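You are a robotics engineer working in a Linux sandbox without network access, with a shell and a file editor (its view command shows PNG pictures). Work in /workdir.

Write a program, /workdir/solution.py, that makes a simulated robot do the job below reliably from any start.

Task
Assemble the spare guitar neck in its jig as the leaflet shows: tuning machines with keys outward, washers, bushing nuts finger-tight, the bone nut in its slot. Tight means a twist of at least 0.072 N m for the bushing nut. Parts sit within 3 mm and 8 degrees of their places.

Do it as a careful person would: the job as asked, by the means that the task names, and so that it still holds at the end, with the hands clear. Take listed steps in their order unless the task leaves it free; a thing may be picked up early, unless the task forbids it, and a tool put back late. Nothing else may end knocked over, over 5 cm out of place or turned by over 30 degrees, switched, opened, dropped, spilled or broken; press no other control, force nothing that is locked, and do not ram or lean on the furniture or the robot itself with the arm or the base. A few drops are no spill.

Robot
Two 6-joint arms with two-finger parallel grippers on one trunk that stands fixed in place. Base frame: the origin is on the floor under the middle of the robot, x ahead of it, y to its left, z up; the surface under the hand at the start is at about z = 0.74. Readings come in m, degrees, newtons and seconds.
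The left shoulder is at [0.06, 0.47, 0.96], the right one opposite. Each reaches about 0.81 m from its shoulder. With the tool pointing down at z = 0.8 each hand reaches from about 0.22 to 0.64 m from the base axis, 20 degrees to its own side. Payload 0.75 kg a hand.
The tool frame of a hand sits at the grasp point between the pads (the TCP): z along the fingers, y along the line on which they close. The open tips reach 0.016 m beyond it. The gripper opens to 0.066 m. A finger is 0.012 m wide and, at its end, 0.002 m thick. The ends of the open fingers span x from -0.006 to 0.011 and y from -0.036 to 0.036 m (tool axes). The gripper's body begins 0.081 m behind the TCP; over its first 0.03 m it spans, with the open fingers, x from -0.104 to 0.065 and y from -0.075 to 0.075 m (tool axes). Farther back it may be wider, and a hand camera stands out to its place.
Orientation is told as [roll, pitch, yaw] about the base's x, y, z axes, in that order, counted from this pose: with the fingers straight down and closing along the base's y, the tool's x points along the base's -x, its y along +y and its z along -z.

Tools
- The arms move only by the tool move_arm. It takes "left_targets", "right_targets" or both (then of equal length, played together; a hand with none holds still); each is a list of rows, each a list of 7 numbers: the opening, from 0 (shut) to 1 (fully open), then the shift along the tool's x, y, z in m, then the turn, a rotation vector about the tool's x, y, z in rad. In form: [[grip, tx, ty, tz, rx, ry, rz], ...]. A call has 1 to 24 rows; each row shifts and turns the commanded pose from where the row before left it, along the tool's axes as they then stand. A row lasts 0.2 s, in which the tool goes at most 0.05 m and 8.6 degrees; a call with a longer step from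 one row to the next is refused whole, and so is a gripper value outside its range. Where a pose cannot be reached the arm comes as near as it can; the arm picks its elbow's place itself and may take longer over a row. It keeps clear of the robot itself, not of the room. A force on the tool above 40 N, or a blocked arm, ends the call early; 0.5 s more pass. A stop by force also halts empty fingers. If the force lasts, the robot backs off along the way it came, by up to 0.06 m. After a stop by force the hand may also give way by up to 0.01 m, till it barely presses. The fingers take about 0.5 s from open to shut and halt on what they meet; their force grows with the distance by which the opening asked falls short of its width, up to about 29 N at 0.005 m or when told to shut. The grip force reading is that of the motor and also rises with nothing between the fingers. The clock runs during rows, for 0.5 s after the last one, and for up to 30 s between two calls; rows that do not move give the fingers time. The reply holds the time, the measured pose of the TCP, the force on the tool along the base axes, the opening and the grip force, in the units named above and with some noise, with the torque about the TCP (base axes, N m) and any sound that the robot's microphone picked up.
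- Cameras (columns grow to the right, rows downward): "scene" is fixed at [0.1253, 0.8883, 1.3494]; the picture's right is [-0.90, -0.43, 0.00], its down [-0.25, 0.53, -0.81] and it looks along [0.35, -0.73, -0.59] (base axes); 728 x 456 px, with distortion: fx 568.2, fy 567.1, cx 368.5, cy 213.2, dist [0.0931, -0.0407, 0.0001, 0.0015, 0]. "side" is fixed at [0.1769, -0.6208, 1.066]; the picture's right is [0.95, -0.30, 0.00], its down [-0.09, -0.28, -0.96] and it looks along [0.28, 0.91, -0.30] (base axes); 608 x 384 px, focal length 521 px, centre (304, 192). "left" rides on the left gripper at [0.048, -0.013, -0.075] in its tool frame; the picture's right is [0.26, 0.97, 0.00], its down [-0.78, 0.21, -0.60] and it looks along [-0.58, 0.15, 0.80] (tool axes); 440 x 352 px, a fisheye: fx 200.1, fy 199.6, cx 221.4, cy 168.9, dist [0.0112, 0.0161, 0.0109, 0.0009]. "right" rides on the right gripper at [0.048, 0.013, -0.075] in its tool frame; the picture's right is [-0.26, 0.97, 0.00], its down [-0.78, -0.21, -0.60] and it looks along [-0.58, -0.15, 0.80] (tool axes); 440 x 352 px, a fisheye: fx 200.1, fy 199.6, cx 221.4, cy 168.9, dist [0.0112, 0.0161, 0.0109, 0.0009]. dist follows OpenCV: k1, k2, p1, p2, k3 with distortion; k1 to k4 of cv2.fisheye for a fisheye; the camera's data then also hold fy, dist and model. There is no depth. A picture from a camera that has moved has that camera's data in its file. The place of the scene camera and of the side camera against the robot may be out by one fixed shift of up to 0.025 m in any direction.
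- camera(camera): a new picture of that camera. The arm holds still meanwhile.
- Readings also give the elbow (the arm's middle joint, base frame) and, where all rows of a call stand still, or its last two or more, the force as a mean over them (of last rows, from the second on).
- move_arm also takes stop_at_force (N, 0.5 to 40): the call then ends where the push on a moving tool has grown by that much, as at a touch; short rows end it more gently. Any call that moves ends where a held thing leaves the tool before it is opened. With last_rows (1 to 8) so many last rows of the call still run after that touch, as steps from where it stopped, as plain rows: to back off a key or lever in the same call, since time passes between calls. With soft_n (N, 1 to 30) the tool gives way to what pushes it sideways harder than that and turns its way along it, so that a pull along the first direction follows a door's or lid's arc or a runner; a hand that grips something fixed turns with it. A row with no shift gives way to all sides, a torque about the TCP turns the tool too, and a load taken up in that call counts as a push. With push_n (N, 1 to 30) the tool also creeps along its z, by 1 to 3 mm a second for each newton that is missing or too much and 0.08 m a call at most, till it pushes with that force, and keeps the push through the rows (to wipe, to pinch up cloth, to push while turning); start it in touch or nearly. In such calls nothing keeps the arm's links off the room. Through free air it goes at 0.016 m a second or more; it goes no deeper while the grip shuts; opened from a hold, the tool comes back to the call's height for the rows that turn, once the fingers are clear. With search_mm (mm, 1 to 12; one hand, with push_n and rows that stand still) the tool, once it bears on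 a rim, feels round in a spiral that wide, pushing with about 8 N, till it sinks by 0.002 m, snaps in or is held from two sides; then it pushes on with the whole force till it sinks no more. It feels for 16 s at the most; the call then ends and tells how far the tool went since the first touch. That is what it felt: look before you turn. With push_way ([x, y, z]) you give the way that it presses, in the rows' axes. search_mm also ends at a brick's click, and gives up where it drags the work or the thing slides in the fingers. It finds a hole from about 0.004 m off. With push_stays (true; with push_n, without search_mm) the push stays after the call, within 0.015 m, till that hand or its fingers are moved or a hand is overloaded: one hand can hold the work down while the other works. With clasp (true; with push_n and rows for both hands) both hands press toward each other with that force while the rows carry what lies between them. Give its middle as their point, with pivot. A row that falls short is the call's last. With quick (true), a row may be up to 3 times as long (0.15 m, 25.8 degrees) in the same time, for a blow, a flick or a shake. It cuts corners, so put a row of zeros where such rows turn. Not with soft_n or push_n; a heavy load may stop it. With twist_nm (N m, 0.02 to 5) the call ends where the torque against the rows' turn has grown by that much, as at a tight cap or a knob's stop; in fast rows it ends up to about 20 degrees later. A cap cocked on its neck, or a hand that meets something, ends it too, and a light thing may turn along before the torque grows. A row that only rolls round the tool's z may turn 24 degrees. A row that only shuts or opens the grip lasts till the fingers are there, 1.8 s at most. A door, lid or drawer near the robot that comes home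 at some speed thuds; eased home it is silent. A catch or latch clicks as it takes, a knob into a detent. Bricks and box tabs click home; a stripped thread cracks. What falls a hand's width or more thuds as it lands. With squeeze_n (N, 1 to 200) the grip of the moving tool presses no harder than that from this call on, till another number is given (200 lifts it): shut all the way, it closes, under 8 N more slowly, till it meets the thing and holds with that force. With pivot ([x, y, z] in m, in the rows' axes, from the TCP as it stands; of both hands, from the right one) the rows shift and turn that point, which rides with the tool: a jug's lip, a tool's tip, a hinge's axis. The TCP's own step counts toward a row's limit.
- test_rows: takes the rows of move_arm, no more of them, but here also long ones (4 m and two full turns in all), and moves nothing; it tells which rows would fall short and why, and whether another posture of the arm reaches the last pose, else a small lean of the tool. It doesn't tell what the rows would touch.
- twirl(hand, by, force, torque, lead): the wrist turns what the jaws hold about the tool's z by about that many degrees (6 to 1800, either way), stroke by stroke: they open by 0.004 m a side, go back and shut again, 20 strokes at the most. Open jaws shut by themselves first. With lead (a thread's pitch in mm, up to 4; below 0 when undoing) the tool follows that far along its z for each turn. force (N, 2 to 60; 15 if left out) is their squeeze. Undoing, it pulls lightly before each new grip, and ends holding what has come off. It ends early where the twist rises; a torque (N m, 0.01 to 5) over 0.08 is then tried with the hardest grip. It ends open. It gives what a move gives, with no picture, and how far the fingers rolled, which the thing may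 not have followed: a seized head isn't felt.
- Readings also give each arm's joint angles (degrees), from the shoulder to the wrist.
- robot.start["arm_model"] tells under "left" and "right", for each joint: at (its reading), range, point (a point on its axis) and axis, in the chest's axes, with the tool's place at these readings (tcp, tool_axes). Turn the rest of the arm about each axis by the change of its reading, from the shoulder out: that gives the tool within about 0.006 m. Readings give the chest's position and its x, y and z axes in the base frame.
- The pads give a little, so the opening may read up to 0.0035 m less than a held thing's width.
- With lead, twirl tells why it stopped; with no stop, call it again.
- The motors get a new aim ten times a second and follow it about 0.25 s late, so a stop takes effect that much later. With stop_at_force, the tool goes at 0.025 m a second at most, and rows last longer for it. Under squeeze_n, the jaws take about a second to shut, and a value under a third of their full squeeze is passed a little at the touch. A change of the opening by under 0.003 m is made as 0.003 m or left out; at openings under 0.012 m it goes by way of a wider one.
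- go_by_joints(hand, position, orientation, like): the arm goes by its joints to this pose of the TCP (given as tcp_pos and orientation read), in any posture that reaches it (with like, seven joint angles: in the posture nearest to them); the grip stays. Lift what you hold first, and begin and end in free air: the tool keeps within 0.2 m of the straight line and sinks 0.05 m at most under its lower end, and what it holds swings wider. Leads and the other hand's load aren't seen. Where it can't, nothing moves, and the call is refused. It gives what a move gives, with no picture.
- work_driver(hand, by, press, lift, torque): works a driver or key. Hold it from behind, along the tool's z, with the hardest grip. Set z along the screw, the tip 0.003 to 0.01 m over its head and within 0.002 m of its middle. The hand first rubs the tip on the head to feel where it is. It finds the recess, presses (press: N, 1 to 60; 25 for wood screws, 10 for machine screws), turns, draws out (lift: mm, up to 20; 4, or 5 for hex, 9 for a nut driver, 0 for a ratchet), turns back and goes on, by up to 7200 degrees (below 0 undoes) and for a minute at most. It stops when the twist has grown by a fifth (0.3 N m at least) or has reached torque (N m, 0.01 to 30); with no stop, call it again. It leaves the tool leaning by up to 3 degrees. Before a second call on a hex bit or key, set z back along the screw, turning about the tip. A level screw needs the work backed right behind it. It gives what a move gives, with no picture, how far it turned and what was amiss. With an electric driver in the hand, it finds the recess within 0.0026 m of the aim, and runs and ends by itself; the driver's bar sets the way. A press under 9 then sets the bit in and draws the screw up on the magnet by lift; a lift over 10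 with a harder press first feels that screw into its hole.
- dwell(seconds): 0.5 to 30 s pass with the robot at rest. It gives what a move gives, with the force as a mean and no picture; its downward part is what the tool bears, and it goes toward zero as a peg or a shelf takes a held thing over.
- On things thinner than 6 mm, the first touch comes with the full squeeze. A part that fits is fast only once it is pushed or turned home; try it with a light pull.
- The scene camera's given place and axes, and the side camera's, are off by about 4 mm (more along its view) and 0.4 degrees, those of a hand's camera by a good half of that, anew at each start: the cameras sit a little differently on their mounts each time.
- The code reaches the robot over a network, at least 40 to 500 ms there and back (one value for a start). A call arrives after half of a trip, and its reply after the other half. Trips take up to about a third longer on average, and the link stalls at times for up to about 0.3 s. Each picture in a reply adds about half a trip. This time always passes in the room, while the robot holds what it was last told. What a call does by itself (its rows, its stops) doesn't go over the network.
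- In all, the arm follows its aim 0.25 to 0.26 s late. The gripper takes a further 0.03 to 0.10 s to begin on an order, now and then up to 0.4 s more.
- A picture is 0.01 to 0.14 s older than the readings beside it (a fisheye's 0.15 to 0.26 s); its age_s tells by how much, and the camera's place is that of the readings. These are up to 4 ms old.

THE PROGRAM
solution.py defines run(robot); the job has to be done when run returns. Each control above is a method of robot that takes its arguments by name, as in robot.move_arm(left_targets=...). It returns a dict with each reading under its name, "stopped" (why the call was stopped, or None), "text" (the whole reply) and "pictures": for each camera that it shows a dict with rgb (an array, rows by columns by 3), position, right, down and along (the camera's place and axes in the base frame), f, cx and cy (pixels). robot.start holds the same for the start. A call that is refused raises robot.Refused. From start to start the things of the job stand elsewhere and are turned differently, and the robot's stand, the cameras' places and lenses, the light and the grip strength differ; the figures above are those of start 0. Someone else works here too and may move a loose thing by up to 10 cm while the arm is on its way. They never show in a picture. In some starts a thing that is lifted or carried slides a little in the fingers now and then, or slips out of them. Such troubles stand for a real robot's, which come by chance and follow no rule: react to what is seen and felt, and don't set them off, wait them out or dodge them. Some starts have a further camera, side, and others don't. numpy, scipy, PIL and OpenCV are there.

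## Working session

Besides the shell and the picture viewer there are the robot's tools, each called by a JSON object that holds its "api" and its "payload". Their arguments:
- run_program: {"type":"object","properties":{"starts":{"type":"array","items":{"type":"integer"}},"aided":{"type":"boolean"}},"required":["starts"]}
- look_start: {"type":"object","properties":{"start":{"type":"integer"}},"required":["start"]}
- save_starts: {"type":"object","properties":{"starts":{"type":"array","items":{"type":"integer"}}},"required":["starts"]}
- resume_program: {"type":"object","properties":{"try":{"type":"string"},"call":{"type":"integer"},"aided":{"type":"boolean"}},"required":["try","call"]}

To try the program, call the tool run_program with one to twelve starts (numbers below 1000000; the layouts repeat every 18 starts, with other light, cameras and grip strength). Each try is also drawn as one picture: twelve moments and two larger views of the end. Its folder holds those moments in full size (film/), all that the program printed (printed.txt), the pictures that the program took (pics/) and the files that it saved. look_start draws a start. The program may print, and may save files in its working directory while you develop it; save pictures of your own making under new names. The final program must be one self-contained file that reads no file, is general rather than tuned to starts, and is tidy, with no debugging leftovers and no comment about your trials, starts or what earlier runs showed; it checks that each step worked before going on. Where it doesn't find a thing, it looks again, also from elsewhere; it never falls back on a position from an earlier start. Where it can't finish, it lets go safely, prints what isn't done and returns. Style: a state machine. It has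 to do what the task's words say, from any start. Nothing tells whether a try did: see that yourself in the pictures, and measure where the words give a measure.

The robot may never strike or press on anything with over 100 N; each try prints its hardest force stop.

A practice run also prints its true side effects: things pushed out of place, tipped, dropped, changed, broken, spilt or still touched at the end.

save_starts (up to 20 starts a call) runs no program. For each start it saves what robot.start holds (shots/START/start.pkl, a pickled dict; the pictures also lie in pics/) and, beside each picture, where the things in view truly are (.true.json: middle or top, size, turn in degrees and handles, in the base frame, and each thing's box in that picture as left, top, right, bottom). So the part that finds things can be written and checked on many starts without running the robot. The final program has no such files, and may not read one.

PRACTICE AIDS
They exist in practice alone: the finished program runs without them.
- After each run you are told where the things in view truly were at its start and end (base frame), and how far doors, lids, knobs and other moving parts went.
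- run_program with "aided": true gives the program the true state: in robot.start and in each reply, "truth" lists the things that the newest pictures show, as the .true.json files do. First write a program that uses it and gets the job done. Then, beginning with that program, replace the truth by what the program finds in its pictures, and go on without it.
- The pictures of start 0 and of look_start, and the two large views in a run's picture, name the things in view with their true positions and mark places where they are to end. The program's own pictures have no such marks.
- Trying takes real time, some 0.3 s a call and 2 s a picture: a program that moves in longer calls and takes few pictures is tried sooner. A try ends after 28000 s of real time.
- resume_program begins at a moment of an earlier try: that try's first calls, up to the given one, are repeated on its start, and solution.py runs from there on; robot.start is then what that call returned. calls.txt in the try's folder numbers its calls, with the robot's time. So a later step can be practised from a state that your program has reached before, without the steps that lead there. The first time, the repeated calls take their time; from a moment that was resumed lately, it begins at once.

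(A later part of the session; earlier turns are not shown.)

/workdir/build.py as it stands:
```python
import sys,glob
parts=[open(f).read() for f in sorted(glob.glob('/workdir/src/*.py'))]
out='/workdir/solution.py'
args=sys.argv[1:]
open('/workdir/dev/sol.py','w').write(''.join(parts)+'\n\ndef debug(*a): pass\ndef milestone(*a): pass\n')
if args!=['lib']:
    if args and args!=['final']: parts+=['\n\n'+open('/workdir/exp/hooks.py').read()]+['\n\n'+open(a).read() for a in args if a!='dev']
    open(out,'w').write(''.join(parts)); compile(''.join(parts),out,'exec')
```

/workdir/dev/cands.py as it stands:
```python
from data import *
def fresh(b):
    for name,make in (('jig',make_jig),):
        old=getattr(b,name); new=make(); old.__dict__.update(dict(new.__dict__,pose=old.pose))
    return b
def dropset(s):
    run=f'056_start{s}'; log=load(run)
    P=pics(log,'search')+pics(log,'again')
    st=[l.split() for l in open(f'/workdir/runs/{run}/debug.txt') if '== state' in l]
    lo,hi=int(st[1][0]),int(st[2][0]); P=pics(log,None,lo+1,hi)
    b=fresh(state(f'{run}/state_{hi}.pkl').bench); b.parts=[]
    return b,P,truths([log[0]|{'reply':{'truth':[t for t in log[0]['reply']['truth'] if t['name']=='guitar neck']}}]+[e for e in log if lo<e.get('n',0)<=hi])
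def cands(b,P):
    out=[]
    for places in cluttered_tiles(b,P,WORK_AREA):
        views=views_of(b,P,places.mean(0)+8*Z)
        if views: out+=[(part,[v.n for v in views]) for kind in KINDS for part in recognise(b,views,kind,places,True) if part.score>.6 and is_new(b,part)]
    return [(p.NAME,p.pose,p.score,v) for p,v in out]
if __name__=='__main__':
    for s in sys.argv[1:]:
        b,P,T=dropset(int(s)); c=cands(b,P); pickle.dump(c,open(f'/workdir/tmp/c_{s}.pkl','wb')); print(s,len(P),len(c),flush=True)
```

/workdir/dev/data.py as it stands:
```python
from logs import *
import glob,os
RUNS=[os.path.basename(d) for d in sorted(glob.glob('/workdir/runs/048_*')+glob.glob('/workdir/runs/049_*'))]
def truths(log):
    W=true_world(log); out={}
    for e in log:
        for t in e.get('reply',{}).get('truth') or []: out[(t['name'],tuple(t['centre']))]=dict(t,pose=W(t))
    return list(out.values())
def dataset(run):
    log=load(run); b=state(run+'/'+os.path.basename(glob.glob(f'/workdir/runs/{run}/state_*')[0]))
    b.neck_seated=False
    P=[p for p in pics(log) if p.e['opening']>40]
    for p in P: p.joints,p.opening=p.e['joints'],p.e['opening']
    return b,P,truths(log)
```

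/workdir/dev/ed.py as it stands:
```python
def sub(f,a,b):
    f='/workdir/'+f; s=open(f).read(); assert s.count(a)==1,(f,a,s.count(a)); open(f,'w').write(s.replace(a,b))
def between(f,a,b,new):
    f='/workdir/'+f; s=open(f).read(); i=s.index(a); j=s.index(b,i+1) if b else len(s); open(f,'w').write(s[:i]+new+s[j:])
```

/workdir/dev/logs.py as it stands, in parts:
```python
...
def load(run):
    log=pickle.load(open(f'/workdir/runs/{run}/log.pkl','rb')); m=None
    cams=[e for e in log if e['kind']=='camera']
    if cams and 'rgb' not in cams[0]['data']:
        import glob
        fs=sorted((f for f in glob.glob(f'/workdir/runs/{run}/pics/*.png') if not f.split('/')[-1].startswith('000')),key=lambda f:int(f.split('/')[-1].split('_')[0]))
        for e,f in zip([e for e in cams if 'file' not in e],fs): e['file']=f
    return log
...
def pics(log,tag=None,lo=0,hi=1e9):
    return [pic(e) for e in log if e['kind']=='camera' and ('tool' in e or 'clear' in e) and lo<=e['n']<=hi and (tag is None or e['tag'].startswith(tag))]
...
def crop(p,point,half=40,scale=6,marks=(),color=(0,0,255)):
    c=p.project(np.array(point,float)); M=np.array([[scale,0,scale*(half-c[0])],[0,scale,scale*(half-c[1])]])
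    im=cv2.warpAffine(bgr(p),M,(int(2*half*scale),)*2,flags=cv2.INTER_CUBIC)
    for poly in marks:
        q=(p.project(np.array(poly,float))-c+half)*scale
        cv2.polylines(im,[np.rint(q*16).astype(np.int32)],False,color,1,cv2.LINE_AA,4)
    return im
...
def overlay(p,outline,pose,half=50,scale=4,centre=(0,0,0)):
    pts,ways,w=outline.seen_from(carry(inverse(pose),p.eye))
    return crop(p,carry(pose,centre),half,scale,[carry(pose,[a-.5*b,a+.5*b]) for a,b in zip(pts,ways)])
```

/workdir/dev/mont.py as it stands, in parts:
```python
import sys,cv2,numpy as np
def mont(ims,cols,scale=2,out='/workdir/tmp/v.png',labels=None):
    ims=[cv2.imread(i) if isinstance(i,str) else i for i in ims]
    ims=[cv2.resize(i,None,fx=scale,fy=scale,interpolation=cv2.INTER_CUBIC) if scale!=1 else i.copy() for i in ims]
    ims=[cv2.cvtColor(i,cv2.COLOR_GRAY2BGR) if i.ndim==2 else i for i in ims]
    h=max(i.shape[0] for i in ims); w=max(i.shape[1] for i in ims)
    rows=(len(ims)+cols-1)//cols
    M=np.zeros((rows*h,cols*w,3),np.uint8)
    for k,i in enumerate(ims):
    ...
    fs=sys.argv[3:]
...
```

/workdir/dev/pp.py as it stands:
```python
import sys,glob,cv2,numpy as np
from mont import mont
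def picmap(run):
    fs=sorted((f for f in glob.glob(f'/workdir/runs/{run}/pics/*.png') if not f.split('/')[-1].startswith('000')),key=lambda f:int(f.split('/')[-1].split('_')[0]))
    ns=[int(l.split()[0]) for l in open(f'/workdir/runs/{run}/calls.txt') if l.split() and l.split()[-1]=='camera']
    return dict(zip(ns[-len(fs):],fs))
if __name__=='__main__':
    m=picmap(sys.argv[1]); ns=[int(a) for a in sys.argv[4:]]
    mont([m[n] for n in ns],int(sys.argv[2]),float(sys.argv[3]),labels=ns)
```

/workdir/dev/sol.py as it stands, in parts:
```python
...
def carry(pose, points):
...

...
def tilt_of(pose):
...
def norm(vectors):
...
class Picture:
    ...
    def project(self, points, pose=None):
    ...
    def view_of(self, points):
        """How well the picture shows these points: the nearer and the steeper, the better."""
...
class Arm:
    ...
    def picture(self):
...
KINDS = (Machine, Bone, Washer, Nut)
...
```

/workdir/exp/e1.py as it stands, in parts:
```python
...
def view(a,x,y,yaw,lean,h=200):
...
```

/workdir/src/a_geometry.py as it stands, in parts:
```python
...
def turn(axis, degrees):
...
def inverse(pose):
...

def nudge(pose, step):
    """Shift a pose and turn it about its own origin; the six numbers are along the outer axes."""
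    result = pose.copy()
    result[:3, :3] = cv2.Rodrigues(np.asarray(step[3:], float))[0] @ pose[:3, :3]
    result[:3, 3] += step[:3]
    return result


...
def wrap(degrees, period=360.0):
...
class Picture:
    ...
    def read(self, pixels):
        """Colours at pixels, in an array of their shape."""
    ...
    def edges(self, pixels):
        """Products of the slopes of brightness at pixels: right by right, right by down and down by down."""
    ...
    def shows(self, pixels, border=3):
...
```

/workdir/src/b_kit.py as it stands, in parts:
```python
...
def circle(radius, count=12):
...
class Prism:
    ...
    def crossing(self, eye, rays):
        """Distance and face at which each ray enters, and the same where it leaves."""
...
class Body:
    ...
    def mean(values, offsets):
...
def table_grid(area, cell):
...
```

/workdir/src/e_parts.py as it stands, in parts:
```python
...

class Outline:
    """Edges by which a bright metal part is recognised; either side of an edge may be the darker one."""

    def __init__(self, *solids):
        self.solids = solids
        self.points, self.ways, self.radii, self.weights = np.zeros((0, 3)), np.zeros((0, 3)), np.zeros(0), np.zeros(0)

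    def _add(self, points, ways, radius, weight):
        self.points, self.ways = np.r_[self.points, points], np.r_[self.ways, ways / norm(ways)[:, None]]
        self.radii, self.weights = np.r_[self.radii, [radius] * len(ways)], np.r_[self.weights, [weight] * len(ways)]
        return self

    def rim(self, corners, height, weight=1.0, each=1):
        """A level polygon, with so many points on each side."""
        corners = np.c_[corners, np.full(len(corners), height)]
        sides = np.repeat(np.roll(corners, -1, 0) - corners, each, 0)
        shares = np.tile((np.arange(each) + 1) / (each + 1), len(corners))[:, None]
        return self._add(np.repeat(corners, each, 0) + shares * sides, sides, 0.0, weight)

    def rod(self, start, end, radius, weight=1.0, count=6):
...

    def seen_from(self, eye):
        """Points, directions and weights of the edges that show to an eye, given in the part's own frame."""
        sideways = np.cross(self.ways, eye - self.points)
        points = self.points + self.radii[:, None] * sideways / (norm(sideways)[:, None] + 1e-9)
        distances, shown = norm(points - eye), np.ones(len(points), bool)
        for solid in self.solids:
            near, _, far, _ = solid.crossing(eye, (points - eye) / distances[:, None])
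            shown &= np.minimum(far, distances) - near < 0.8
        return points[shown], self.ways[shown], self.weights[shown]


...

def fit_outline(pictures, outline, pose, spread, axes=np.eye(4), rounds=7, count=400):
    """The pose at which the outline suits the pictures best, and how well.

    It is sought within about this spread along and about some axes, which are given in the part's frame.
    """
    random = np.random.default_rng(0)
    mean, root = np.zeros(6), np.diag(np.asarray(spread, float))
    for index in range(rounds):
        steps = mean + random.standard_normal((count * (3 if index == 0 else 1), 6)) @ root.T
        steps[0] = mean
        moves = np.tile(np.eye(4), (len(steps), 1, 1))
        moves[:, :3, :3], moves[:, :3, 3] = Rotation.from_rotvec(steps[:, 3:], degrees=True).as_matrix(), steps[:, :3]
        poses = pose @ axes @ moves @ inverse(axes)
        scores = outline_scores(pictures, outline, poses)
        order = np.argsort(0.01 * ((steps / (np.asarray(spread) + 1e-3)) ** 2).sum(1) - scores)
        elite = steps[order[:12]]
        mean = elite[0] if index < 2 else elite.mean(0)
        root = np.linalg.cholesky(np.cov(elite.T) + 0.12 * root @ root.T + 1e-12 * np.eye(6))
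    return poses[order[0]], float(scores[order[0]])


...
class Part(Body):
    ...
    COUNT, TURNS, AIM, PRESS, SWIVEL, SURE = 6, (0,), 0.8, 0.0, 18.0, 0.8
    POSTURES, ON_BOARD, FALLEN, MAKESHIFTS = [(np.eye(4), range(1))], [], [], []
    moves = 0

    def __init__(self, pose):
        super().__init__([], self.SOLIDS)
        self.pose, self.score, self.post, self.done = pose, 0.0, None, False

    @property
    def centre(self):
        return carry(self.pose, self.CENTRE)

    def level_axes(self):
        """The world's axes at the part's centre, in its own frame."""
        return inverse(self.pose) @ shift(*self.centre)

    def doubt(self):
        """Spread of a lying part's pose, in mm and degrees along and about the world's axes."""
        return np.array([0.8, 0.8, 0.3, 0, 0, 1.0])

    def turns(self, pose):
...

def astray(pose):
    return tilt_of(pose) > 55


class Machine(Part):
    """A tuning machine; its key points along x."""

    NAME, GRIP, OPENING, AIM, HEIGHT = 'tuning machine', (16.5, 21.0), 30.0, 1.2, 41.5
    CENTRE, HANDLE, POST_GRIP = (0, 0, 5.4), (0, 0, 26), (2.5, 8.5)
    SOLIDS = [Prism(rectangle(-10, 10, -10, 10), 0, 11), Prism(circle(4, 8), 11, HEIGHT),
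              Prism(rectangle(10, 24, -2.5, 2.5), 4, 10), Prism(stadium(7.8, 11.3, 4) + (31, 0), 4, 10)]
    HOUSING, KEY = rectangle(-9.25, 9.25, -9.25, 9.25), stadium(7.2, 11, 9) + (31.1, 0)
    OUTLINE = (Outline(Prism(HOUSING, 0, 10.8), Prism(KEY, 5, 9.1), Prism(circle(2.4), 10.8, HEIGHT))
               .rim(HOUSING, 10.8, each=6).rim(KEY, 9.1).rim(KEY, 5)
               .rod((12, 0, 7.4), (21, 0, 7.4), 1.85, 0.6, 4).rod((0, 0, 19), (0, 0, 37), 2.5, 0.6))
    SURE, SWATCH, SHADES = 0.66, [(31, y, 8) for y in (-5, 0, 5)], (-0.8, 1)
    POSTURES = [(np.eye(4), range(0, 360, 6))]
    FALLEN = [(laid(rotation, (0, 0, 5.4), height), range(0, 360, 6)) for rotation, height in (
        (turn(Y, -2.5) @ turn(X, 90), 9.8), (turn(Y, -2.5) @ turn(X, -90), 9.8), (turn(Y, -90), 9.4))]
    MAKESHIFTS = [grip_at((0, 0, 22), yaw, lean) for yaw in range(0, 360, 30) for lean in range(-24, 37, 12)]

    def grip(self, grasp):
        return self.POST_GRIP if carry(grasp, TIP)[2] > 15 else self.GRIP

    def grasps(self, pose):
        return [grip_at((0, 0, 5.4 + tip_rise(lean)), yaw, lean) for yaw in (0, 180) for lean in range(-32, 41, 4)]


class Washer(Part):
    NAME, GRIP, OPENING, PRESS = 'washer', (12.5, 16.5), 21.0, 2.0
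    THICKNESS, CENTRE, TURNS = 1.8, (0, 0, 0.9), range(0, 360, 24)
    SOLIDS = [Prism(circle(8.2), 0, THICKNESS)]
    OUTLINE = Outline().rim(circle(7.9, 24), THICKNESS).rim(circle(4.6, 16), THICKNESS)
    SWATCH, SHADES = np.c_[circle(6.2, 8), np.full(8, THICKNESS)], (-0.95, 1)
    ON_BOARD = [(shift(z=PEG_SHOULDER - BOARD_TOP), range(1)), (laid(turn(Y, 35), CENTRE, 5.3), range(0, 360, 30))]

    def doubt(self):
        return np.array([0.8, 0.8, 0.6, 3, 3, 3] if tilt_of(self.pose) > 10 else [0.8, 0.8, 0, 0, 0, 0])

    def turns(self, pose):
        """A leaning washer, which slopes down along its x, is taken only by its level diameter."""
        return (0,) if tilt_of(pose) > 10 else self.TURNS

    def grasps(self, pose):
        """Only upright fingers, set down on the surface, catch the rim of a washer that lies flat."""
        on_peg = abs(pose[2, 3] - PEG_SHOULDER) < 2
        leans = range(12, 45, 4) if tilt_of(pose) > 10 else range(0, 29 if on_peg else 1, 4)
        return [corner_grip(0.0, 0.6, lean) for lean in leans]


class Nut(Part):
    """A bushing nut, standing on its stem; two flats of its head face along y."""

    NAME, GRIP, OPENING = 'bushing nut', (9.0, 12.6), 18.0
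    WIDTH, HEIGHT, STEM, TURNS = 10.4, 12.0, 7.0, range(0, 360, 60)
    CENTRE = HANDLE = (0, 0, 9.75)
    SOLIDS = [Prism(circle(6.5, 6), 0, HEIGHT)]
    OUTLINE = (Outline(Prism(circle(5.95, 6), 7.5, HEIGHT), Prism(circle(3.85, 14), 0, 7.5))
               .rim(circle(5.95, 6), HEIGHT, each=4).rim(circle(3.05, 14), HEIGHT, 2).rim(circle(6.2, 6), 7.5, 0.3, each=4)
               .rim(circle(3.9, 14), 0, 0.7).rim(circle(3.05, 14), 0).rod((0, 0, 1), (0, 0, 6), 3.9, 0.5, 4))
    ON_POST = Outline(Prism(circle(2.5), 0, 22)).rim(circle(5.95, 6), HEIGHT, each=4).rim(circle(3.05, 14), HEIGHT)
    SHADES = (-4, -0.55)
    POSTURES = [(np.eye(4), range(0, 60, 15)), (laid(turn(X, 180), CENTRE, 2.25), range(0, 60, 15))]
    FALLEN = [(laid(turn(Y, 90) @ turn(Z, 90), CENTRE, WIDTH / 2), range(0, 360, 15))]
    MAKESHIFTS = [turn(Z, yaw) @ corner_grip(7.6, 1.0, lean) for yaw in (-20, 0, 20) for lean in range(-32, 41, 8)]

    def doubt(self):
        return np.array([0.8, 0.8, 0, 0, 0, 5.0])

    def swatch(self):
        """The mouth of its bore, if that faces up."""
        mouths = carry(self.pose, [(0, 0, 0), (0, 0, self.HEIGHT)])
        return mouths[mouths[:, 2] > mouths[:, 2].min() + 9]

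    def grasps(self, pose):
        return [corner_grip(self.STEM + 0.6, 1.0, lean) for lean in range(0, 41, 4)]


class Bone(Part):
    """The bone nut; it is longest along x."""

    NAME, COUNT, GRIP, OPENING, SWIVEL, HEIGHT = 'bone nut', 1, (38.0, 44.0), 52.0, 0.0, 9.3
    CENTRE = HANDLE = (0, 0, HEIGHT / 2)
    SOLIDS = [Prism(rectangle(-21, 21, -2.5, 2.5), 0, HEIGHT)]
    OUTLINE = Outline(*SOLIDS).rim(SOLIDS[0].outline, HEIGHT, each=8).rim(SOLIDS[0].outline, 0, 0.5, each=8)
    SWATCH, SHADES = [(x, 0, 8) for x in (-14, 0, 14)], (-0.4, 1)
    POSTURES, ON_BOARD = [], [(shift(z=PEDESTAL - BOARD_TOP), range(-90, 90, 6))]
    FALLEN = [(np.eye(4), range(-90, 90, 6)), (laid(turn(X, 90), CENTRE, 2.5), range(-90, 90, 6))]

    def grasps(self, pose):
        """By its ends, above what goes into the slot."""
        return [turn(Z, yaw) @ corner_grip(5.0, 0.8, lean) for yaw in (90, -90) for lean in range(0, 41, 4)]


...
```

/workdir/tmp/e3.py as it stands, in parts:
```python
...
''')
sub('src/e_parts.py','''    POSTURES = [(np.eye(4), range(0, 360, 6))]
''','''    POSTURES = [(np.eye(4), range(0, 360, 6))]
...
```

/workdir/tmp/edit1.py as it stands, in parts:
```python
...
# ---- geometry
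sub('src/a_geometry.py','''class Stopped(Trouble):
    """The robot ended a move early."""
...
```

```bash
top -bn1 | head -12; cat /workdir/dev/py; cat /tmp/bash_jobs.1000/199773b000d2/stdout
```

```text
top - 07:35:02 up 10:12,  0 users,  load average: 2.30, 2.10, 2.90
Tasks: 87 total, 3 running, 84 sleep, 0 d-sleep, 0 stopped, 0 zombie
%Cpu(s): 95.7 us,  4.3 sy,  0.0 ni,  0.0 id,  0.0 wa,  0.0 hi,  0.0 si,  0.0 st 
MiB Mem :   3984.7 total,   2893.4 free,    891.0 used,    439.1 buff/cache     
MiB Swap:      0.0 total,      0.0 free,      0.0 used.   3093.8 avail Mem 

  PID USER      PR  NI    VIRT    RES    SHR S  %CPU  %MEM     TIME+ COMMAND
30165 agent     20   0  801332 335512  57848 R  95.9   8.2   8:31.49 python3.13
30164 agent     20   0  803664 337880  57892 R  91.1   8.3   8:21.58 python3.13
    1 root      10 -10   68280  15088  10036 S   0.0   0.4   3:16.63 process_a+
    2 root      20   0       0      0      0 S   0.0   0.0   0:00.01 kthreadd
    3 root      20   0       0      0      0 S   0.0   0.0   0:00.00 pool_work+
#!/bin/bash
PYTHONPATH=/workdir/dev:$PYTHONPATH exec python3 "$@"
9 28 151
0 28 130
```

```bash
cd /workdir; cat > tmp/so.py <<'E'
from cands import *
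def stands_out(view, part, sig=0.08, dens=0.03):
    mask = np.zeros(view.clear.shape, np.uint8)
    for solid in part.OUTLINE.solids or part.SOLIDS:
        pixels = view.project(carry(part.pose, np.r_[solid.lower, solid.upper]))
        cv2.fillConvexPoly(mask, cv2.convexHull(np.rint(pixels).astype(np.int32)), 1)
    away = cv2.distanceTransform(1 - mask, cv2.DIST_L2, 3) * norm(part.centre - view.eye) / view.focal[0]
    inside, around = (np.log(view.image[where & view.clear] + 8) for where in (mask > 0, (away > 2.5) & (away < 8)))
    if len(inside)<10 or len(around)<10: return np.nan
    inside,around=inside[::len(inside)//150+1],around[::len(around)//300+1]
    likeness = np.exp(-((inside[:, None] - around) ** 2).mean(-1) / sig ** 2/2).mean(1)
    return (dens / (dens + likeness)).mean()
K={k.NAME:k for k in KINDS}
MID={'tuning machine':(14.2,0,20),'bone nut':(0,0,4.6),'washer':(0,0,.9),'bushing nut':(0,0,6)}
E
sleep 420; cat /tmp/bash_jobs.1000/199773b000d2/stdout
```

```text
9 28 151
0 28 130
3 28 121
10 28 182
6 28 150
15 28 132
```

```bash
cd /workdir; cat > tmp/a.py <<'E'
sys_=__import__('sys'); sys_.path.insert(0,'/workdir/tmp')
from so import *
rows=[]
for s in (0,3,6,9,10,15):
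    b,P,T=dropset(s); V={p.n:p for p in P}
    for n,pose,sc,v in pickle.load(open(f'tmp/c_{s}.pkl','rb')):
        part=K[n](pose); so=np.nanmean([stands_out(V[i],part) for i in v])
        m=carry(pose,MID[n]); d=min([norm(t['pose'][:3,3]-m) for t in T if t['name']==n]+[99])
        dm=min([norm(t['pose'][:2,3]-m[:2]) for t in T if t['name']=='tuning machine']+[99])
        h=34 if n in('tuning machine','bone nut') else 16
        h=h*200/norm(V[v[0]].eye-m)
        rows.append((s,n,round(tilt_of(pose)),sc,so,d,dm,m,overlay(V[v[0]],part.OUTLINE,pose,h,60/h,MID[n])))
pickle.dump(rows,open('tmp/rows.pkl','wb'))
E
time dev/py tmp/a.py; cat > tmp/b.py <<'E'
from logs import *
rows=pickle.load(open('tmp/rows.pkl','rb'))
n,lo,hi=sys.argv[1],int(sys.argv[2]),int(sys.argv[3])
R=[r for r in rows if r[1].startswith(n) and lo<=r[2]<=hi and (n=='tu' or r[6]>24)]
R.sort(key=lambda r:-r[4]*r[3]); keep=[]
for r in R:
    if all(k[0]!=r[0] or norm(k[7]-r[7])>7 for k in keep): keep.append(r)
print(len(R),len(keep)); keep=keep[:int(sys.argv[4])]
mont([r[8] for r in keep],12,1,labels=['%d %.2f %.2f'%(r[0],r[3],r[4]) for r in keep])
E
dev/py tmp/b.py tu 0 180 60
```

```text
203 129
real	0m27.913s
user	0m24.706s
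sys	0m0.782s
```

View /workdir/tmp/v.png

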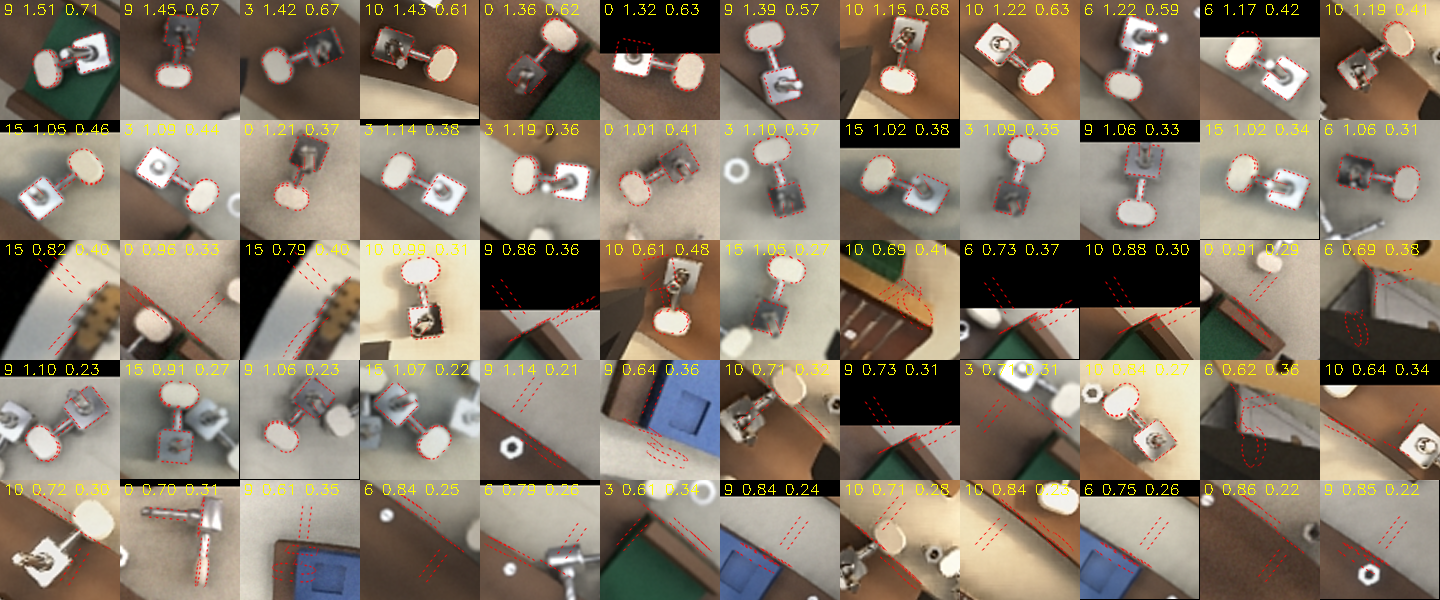

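```bash
cd /workdir; dev/py tmp/b.py bu 0 180 96
```

```text
329 195
```

View /workdir/tmp/v.png

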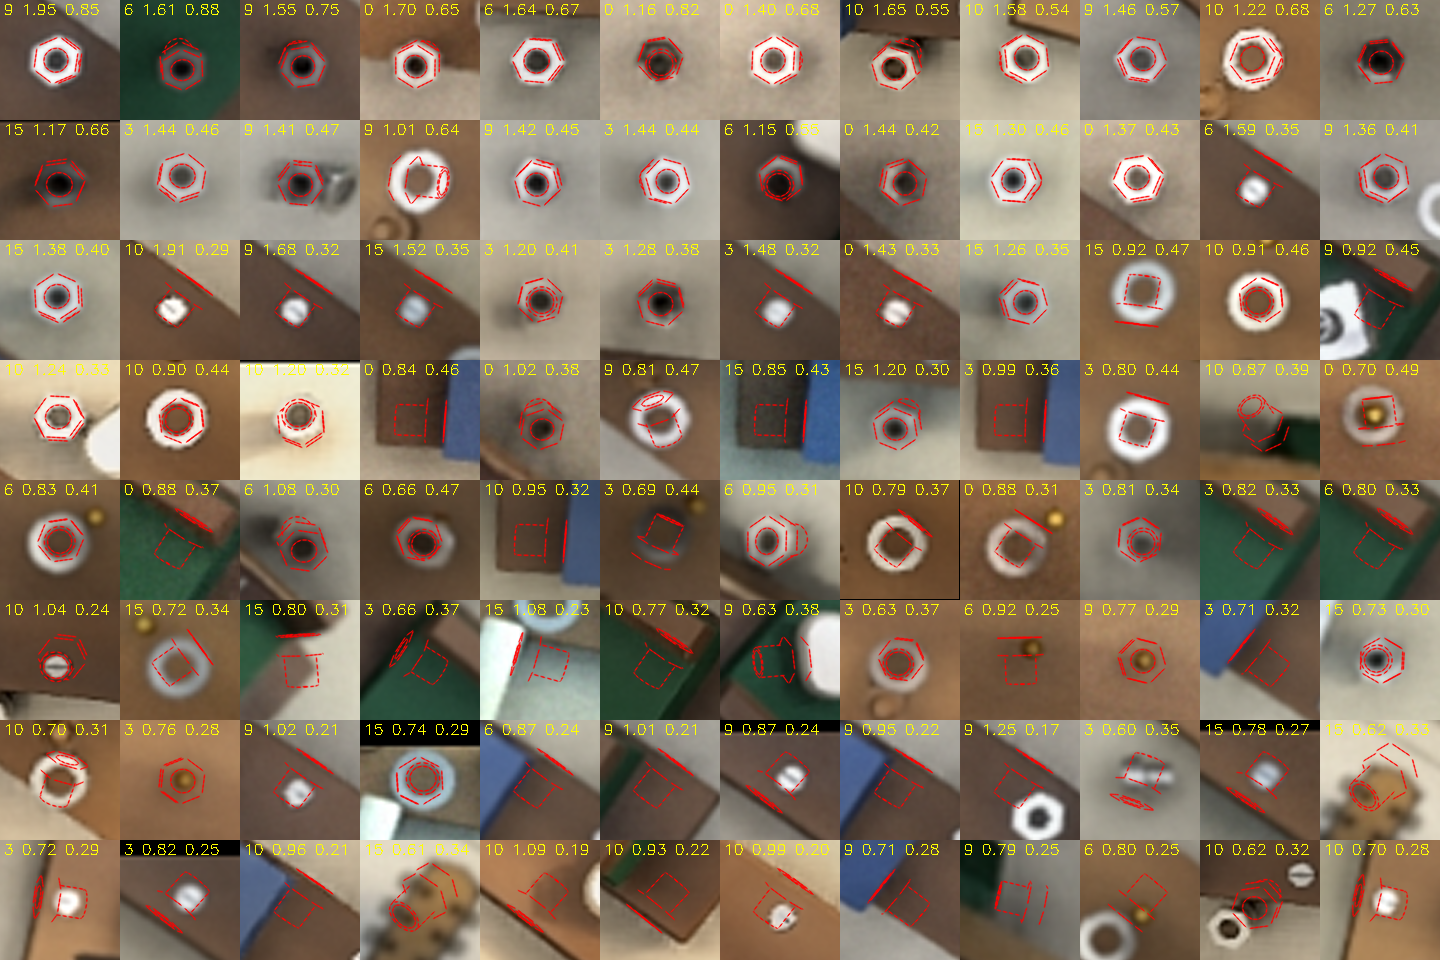

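```bash
cd /workdir; cat > tmp/a.py <<'E'
from logs import *
ims=[];lab=[]
for run,lo,hi,pt in [('056_start3',190,460,(-80,85,5)),('056_start10',192,232,(23,-105,5)),('056_start10',228,490,(4,-102,5)),('056_start0',484,612,(-51,-155,5)),('056_start13',868,882,(-116,346,5)),('056_start13',965,1010,(-146,245,5)),('056_start13',965,1010,(-173,31,12))]:
    P=pics(load(run),None,lo,hi); pt=np.array(pt,float)
    P=sorted(P,key=lambda p:-p.view_of(pt))[:8]
    for p in P:
        if p.view_of(pt)<.02: continue
        h=20*200/norm(p.eye-pt); ims.append(crop(p,pt,h,80/h)); lab.append(f'{run[9:]}/{p.n} {norm(p.eye-pt):.0f}')
mont(ims,9,1,labels=lab)
E
dev/py tmp/a.py
```

```text
(no output)
```

View /workdir/tmp/v.png

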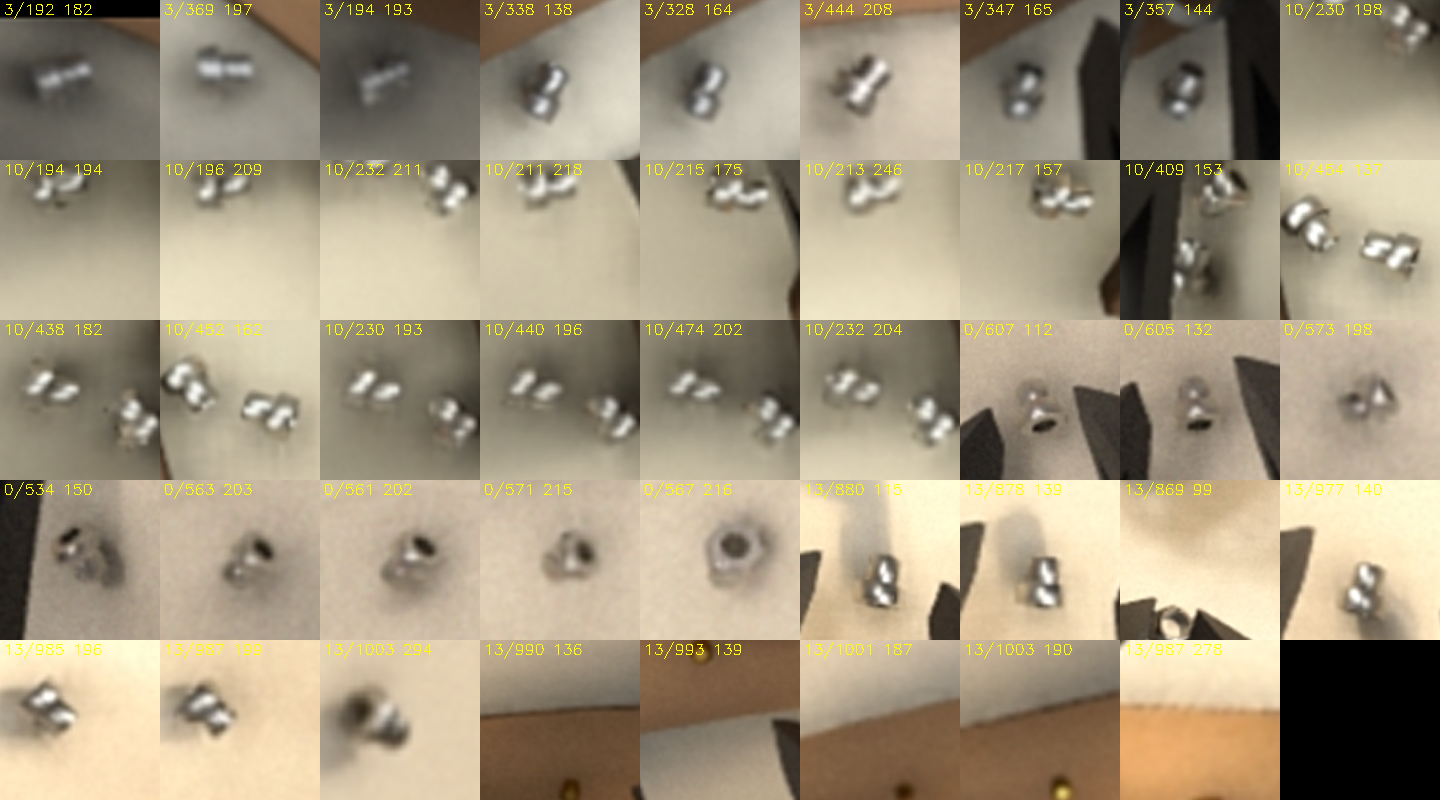

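```bash
cd /workdir; cp -r src tmp/src_056; cat > tmp/e.py <<'E'
import sys; sys.path.insert(0,'/workdir/dev')
from ed import *
between('src/e_parts.py','class Outline:','    def _add(','''class Outline:
    """Edges by which a bright metal part is recognised; either side of an edge may be the darker one.

    No point counts for more than cap, so that one strong edge of something else does not pass for the part.
    """

    def __init__(self, *solids, cap=np.inf):
        self.solids, self.cap = solids, cap
        self.points, self.ways, self.radii, self.weights = np.zeros((0, 3)), np.zeros((0, 3)), np.zeros(0), np.zeros(0)

''')
between('src/e_parts.py','    def seen_from(self, eye):','def fit_outline(','''    def box(self, prism, weight=1.0, each=4):
        for start, end in zip(prism.lower, prism.upper):
            self._add(np.linspace(start, end, 5)[1:-1], np.tile(end - start, (3, 1)), 0.0, weight)
        return self.rim(prism.outline, prism.bottom, weight, each).rim(prism.outline, prism.top, weight, each)

    def seen_from(self, eye):
        """Points, directions and weights of the edges that show to an eye, given in the part's own frame."""
        sideways = np.cross(self.ways, eye - self.points)
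        points = self.points + self.radii[:, None] * sideways / (norm(sideways)[:, None] + 1e-9)
        distances, shown = norm(points - eye), np.ones(len(points), bool)
        for solid in self.solids:
            near, _, far, _ = solid.crossing(eye, (points - eye) / distances[:, None])
            shown &= np.minimum(far, distances) - near < 0.8
        return points[shown], self.ways[shown], self.weights[shown]

    def evidence(self, picture, poses):
        """For some poses near the first: the sum of the picture's edges along the outline, the weight seen and that due."""
        points, ways, weights = self.seen_from(carry(inverse(poses[0]), picture.eye))
        pixels = picture.project(carry(poses[0], points))
        along = picture.project(carry(poses[0], points + 0.1 * ways)) - pixels
        along, shown, sums = along / (norm(along)[:, None] + 1e-9), picture.shows(pixels), np.zeros(len(poses))
        if shown.any():
            cosine, sine = along[shown].T
            tensor = picture.edges(picture.project(carry_all(poses, points[shown])))
            across = np.maximum((tensor * np.c_[sine * sine, -2 * sine * cosine, cosine * cosine]).sum(-1), 0)
            lengthwise = np.maximum(tensor[..., 0] + tensor[..., 2] - across, 0)
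            sums = np.minimum(np.log((np.sqrt(across) + 0.02) / (np.sqrt(lengthwise) + 0.02)), self.cap) @ weights[shown]
        return np.broadcast_arrays(sums, weights[shown].sum(), weights.sum())


class Streak(Outline):
    """A polished part that lies on its side mirrors the table, but its pieces show a glint between darker flanks.

    Each piece is given by where it begins and ends along z and by its radius.
    """

    def __init__(self, *pieces):
        super().__init__(cap=1.0)
        self.pieces = pieces
        for start, end, radius in pieces:
            self.rod((0, 0, start), (0, 0, end), radius, count=4)

    def evidence(self, picture, poses):
        sums, seen, due = super().evidence(picture, poses)
        eye, contrasts = carry(inverse(poses[0]), picture.eye), []
        up = poses[0][2, :3] * [1, 1, 0]
        aside = np.cross(Z, eye) / norm(eye[:2])
        for start, end, radius in self.pieces:
            line = np.linspace(start, end, 4)[:, None] * Z + 0.6 * radius * up
            points = np.concatenate([line + share * radius * aside for share in (0, -0.75, 0.75)])
            light = np.log(picture.read(picture.project(carry_all(poses, points))).mean(-1) + 30).reshape(len(poses), 3, 4).mean(2)
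            contrasts.append(light[:, 0] - 0.5 * light[:, 1:].max(1) - 0.5 * light[:, 1:].mean(1))
        contrasts = np.clip(contrasts, -0.2, 0.5)
        return np.broadcast_arrays(0.5 * sums + seen * 2 * (contrasts.min(0) + contrasts.mean(0)), seen, due)


def outline_scores(pictures, outline, poses):
    sums, weights, due = np.sum([outline.evidence(picture, poses) for picture in pictures], 0)
    return sums / np.maximum(weights, 0.6 * due / len(pictures))


''')
sub('src/a_geometry.py','''def nudge(pose, step):''','''def carry_all(poses, points):
    return points @ poses[:, :3, :3].transpose(0, 2, 1) + poses[:, None, :3, 3]


def nudge(pose, step):''')
sub('src/e_parts.py','''    def level_axes(self):''','''    @property
    def outline(self):
        return self.LYING if lying(self.pose) else self.OUTLINE

    def level_axes(self):''')
sub('src/e_parts.py','''def astray(pose):
    return tilt_of(pose) > 55
''','''def astray(pose):
    return tilt_of(pose) > 55


def lying(pose):
    return 55 < tilt_of(pose) < 125
''')
sub('src/e_parts.py','''    SURE, SWATCH, SHADES = 0.66,''','''    LYING = (Outline(*OUTLINE.solids, cap=1.3).box(OUTLINE.solids[0], 0.7).rim(KEY, 9.1, 0.5).rim(KEY, 5, 0.5)
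             .rod((12, 0, 7.4), (21, 0, 7.4), 1.85, count=4).rod((0, 0, 17), (0, 0, 39), 2.6, count=9))
    SURE, SWATCH, SHADES = 0.66,''')
sub('src/e_parts.py','''    SHADES = (-4, -0.55)''','''    LYING, SHADES = Streak((1, 6, 3.9), (8.3, 11.2, 5.5)), (-4, -0.55)''')
sub('src/e_parts.py','''    OUTLINE = Outline(*SOLIDS).rim(SOLIDS[0].outline, HEIGHT, each=8).rim(SOLIDS[0].outline, 0, 0.5, each=8)
''','''    OUTLINE = Outline(*SOLIDS).rim(SOLIDS[0].outline, HEIGHT, each=8).rim(SOLIDS[0].outline, 0, 0.5, each=8)
    LYING = Outline(*SOLIDS, cap=1.5).box(SOLIDS[0], each=6)
''')
sub('src/e_parts.py','''    THICKNESS, CENTRE, TURNS = 1.8,''','''    THICKNESS, CENTRE, TURNS = 1.8,''')
sub('src/e_parts.py','''    OUTLINE = Outline().rim(circle(7.9, 24)''','''    OUTLINE = LYING = Outline().rim(circle(7.9, 24)''')
E
python3 tmp/e.py; python3 build.py lib
cat > tmp/a.py <<'E'
from logs import *
ims=[];lab=[]
def best(views,kind,pt,r=8):
    places=table_grid((-r,r+.1,-r,r+.1),1.0).reshape(-1,3)+[pt[0],pt[1],pt[2]]; places=places[np.argsort(norm(places-places.mean(0)))]
    out=[]
    for posture,yaws in kind.FALLEN:
        o=kind(posture).outline
        for yaw in yaws:
            poses=np.tile(turn(Z,yaw)@posture,(len(places),1,1)); poses[:,:3,3]+=places
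            s=outline_scores(views,o,poses); out.append((s.max(),yaw,poses[s.argmax()]))
    out.sort(key=lambda o:-o[0]); return out
for run,sets,pt in [('056_start3',[(192,194),(369,),(338,),(328,),(444,),(347,),(357,)],(-80,85,0)),('056_start10',[(194,196),(211,),(215,),(217,)],(13,-100,0)),('056_start10',[(454,),(452,),(438,440)],(2,-100,0)),('056_start0',[(607,),(605,),(573,),(534,),(563,561)],(-51,-155,0)),('056_start13',[(880,),(878,)],(-116,346,0)),('056_start13',[(977,),(985,987)],(-146,245,0))]:
    V={p.n:p for p in pics(load(run),None,min(min(s) for s in sets),max(max(s) for s in sets))}
    for s in sets:
        views=[V[i] for i in s]; out=best(views,Nut,pt); sc,yaw,pose=out[0]
        opp=max(o[0] for o in out if abs(wrap(o[1]-yaw))>140); crs=max(o[0] for o in out if 50<abs(wrap(o[1]-yaw))<130)
        p=views[0]; h=16*200/norm(p.eye-pt); ims.append(overlay(p,Nut.LYING,pose,h,80/h,(0,0,6))); lab.append('%.2f %.2f %.2f'%(sc,opp,crs)); print(run,s,carry(pose,(0,0,6)),yaw,lab[-1])
mont(ims,8,1,labels=lab)
E
dev/py tmp/a.py
```

```text
056_start3 (192, 194) [-79.65  80.65   5.2 ] 315 1.77 1.60 0.55
056_start3 (369,) [-79.88  81.25   5.2 ] 300 2.18 1.94 0.48
056_start3 (338,) [-80.35  80.35   5.2 ] 135 1.68 1.65 0.39
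056_start3 (328,) [-80.35  80.35   5.2 ] 135 1.80 1.65 0.28
056_start3 (444,) [-79.88  80.25   5.2 ] 300 2.35 1.71 0.48
056_start3 (347,) [-80.65  80.65   5.2 ] 315 1.76 1.58 0.91
056_start3 (357,) [-80.35  80.35   5.2 ] 135 2.08 2.01 1.02
056_start10 (194, 196) [   7.   -104.25    5.2 ] 270 1.73 1.41 0.58
056_start10 (211,) [   7.   -104.25    5.2 ] 270 2.00 1.47 0.81
056_start10 (215,) [   6.   -104.25    5.2 ] 270 1.96 1.61 0.97
056_start10 (217,) [   5.97 -105.62    5.2 ] 105 1.53 1.36 0.99
056_start10 (454,) [  7.   -90.25   5.2 ] 270 1.12 1.01 1.04
056_start10 (452,) [ 10.62 -91.03   5.2 ] 195 1.07 0.65 0.68
056_start10 (438, 440) [  -3.13 -110.25    5.2 ] 120 1.12 0.92 1.11
056_start0 (607,) [ -43.   -146.25    5.2 ] 270 0.93 0.82 0.74
056_start0 (605,) [ -43.   -144.25    5.2 ] 270 1.32 1.10 0.78
056_start0 (573,) [ -50.03 -154.62    5.2 ] 105 0.93 0.35 0.44
056_start0 (534,) [ -58.88 -150.25    5.2 ] 60 1.69 1.59 0.66
056_start0 (563, 561) [ -49.12 -149.75    5.2 ] 240 0.67 0.58 0.44
056_start13 (880,) [-116.97  353.62    5.2 ] 285 1.11 0.67 0.39
056_start13 (878,) [-117.    353.75    5.2 ] 270 1.09 1.05 0.59
056_start13 (977,) [-148.35  234.35    5.2 ] 135 1.06 0.39 0.76
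056_start13 (985, 987) [-148.35  234.35    5.2 ] 135 0.69 0.27 0.44
```

View /workdir/tmp/v.png

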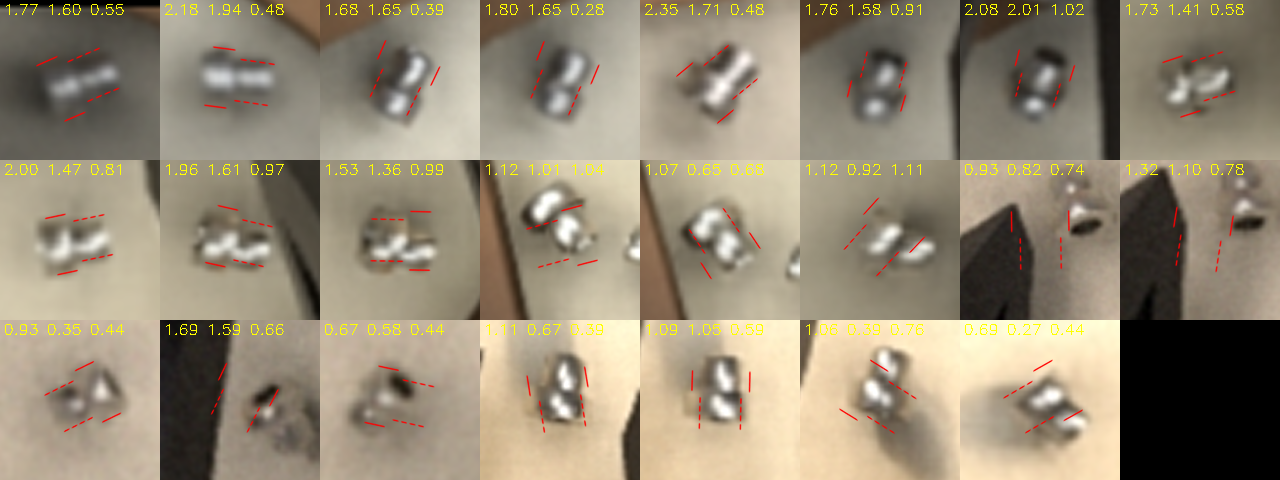

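```bash
cd /workdir; cat > tmp/e.py <<'E'
import sys; sys.path.insert(0,'/workdir/dev')
from ed import *
sub('src/e_parts.py','light[:, 0] - 0.5 * light[:, 1:].max(1) - 0.5 * light[:, 1:].mean(1))','light[:, 0] - light[:, 1:].max(1))')
E
python3 tmp/e.py; python3 build.py lib; sed -i 's/(-116,346,0)/(-116,355,0)/; s/(-146,245,0)/(-148,236,0)/; s/(-51,-155,0)/(-50,-152,0)/; s/(2,-100,0))/(7,-102,0)),("056_start10",[(454,),(452,),(438,440)],(18,-88,0))/' tmp/a.py; dev/py tmp/a.py
```

```text
056_start3 (192, 194) [-79.65  80.65   5.2 ] 315 1.67 1.44 0.40
056_start3 (369,) [-79.65  80.65   5.2 ] 315 2.16 1.91 0.35
056_start3 (338,) [-80.88  80.25   5.2 ] 300 1.17 1.01 0.21
056_start3 (328,) [-80.88  80.25   5.2 ] 300 1.16 1.11 0.18
056_start3 (444,) [-80.88  81.25   5.2 ] 300 2.10 1.43 0.37
056_start3 (347,) [-80.65  80.65   5.2 ] 315 1.58 1.39 0.76
056_start3 (357,) [-80.35  80.35   5.2 ] 135 1.95 1.67 0.91
056_start10 (194, 196) [   7.   -104.25    5.2 ] 270 1.62 1.27 0.49
056_start10 (211,) [   7.   -104.25    5.2 ] 270 1.84 1.26 0.45
056_start10 (215,) [   6.   -104.25    5.2 ] 270 1.76 1.49 0.72
056_start10 (217,) [   5.97 -105.62    5.2 ] 105 1.45 1.31 0.84
056_start10 (454,) [  7.   -90.25   5.2 ] 270 0.85 0.85 0.74
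056_start10 (452,) [  -2.88 -108.25    5.2 ] 60 0.68 0.38 0.54
056_start10 (438, 440) [   0.87 -105.25    5.2 ] 120 0.89 0.81 0.88
056_start10 (454,) [ 10.75 -90.88   5.2 ] 30 1.47 0.82 0.81
056_start10 (452,) [ 11.38 -90.97   5.2 ] 15 1.44 0.78 0.65
056_start10 (438, 440) [ 11.38 -90.97   5.2 ] 15 1.05 0.66 0.67
056_start0 (607,) [ -53.65 -154.65    5.2 ] 45 0.59 0.56 0.53
056_start0 (605,) [ -42.97 -149.38    5.2 ] 285 0.62 0.49 0.57
056_start0 (573,) [ -50.03 -154.62    5.2 ] 105 0.72 0.25 0.33
056_start0 (534,) [ -57.97 -149.62    5.2 ] 75 1.46 1.26 0.62
056_start0 (563, 561) [ -48.12 -147.75    5.2 ] 240 0.48 0.38 0.26
056_start13 (880,) [-117.    351.25    5.2 ] 90 1.22 1.09 0.36
056_start13 (878,) [-117.    352.25    5.2 ] 90 1.31 0.85 0.37
056_start13 (977,) [-148.35  234.35    5.2 ] 135 0.92 0.85 0.54
056_start13 (985, 987) [-147.03  237.62    5.2 ] 255 0.69 0.31 0.45
```

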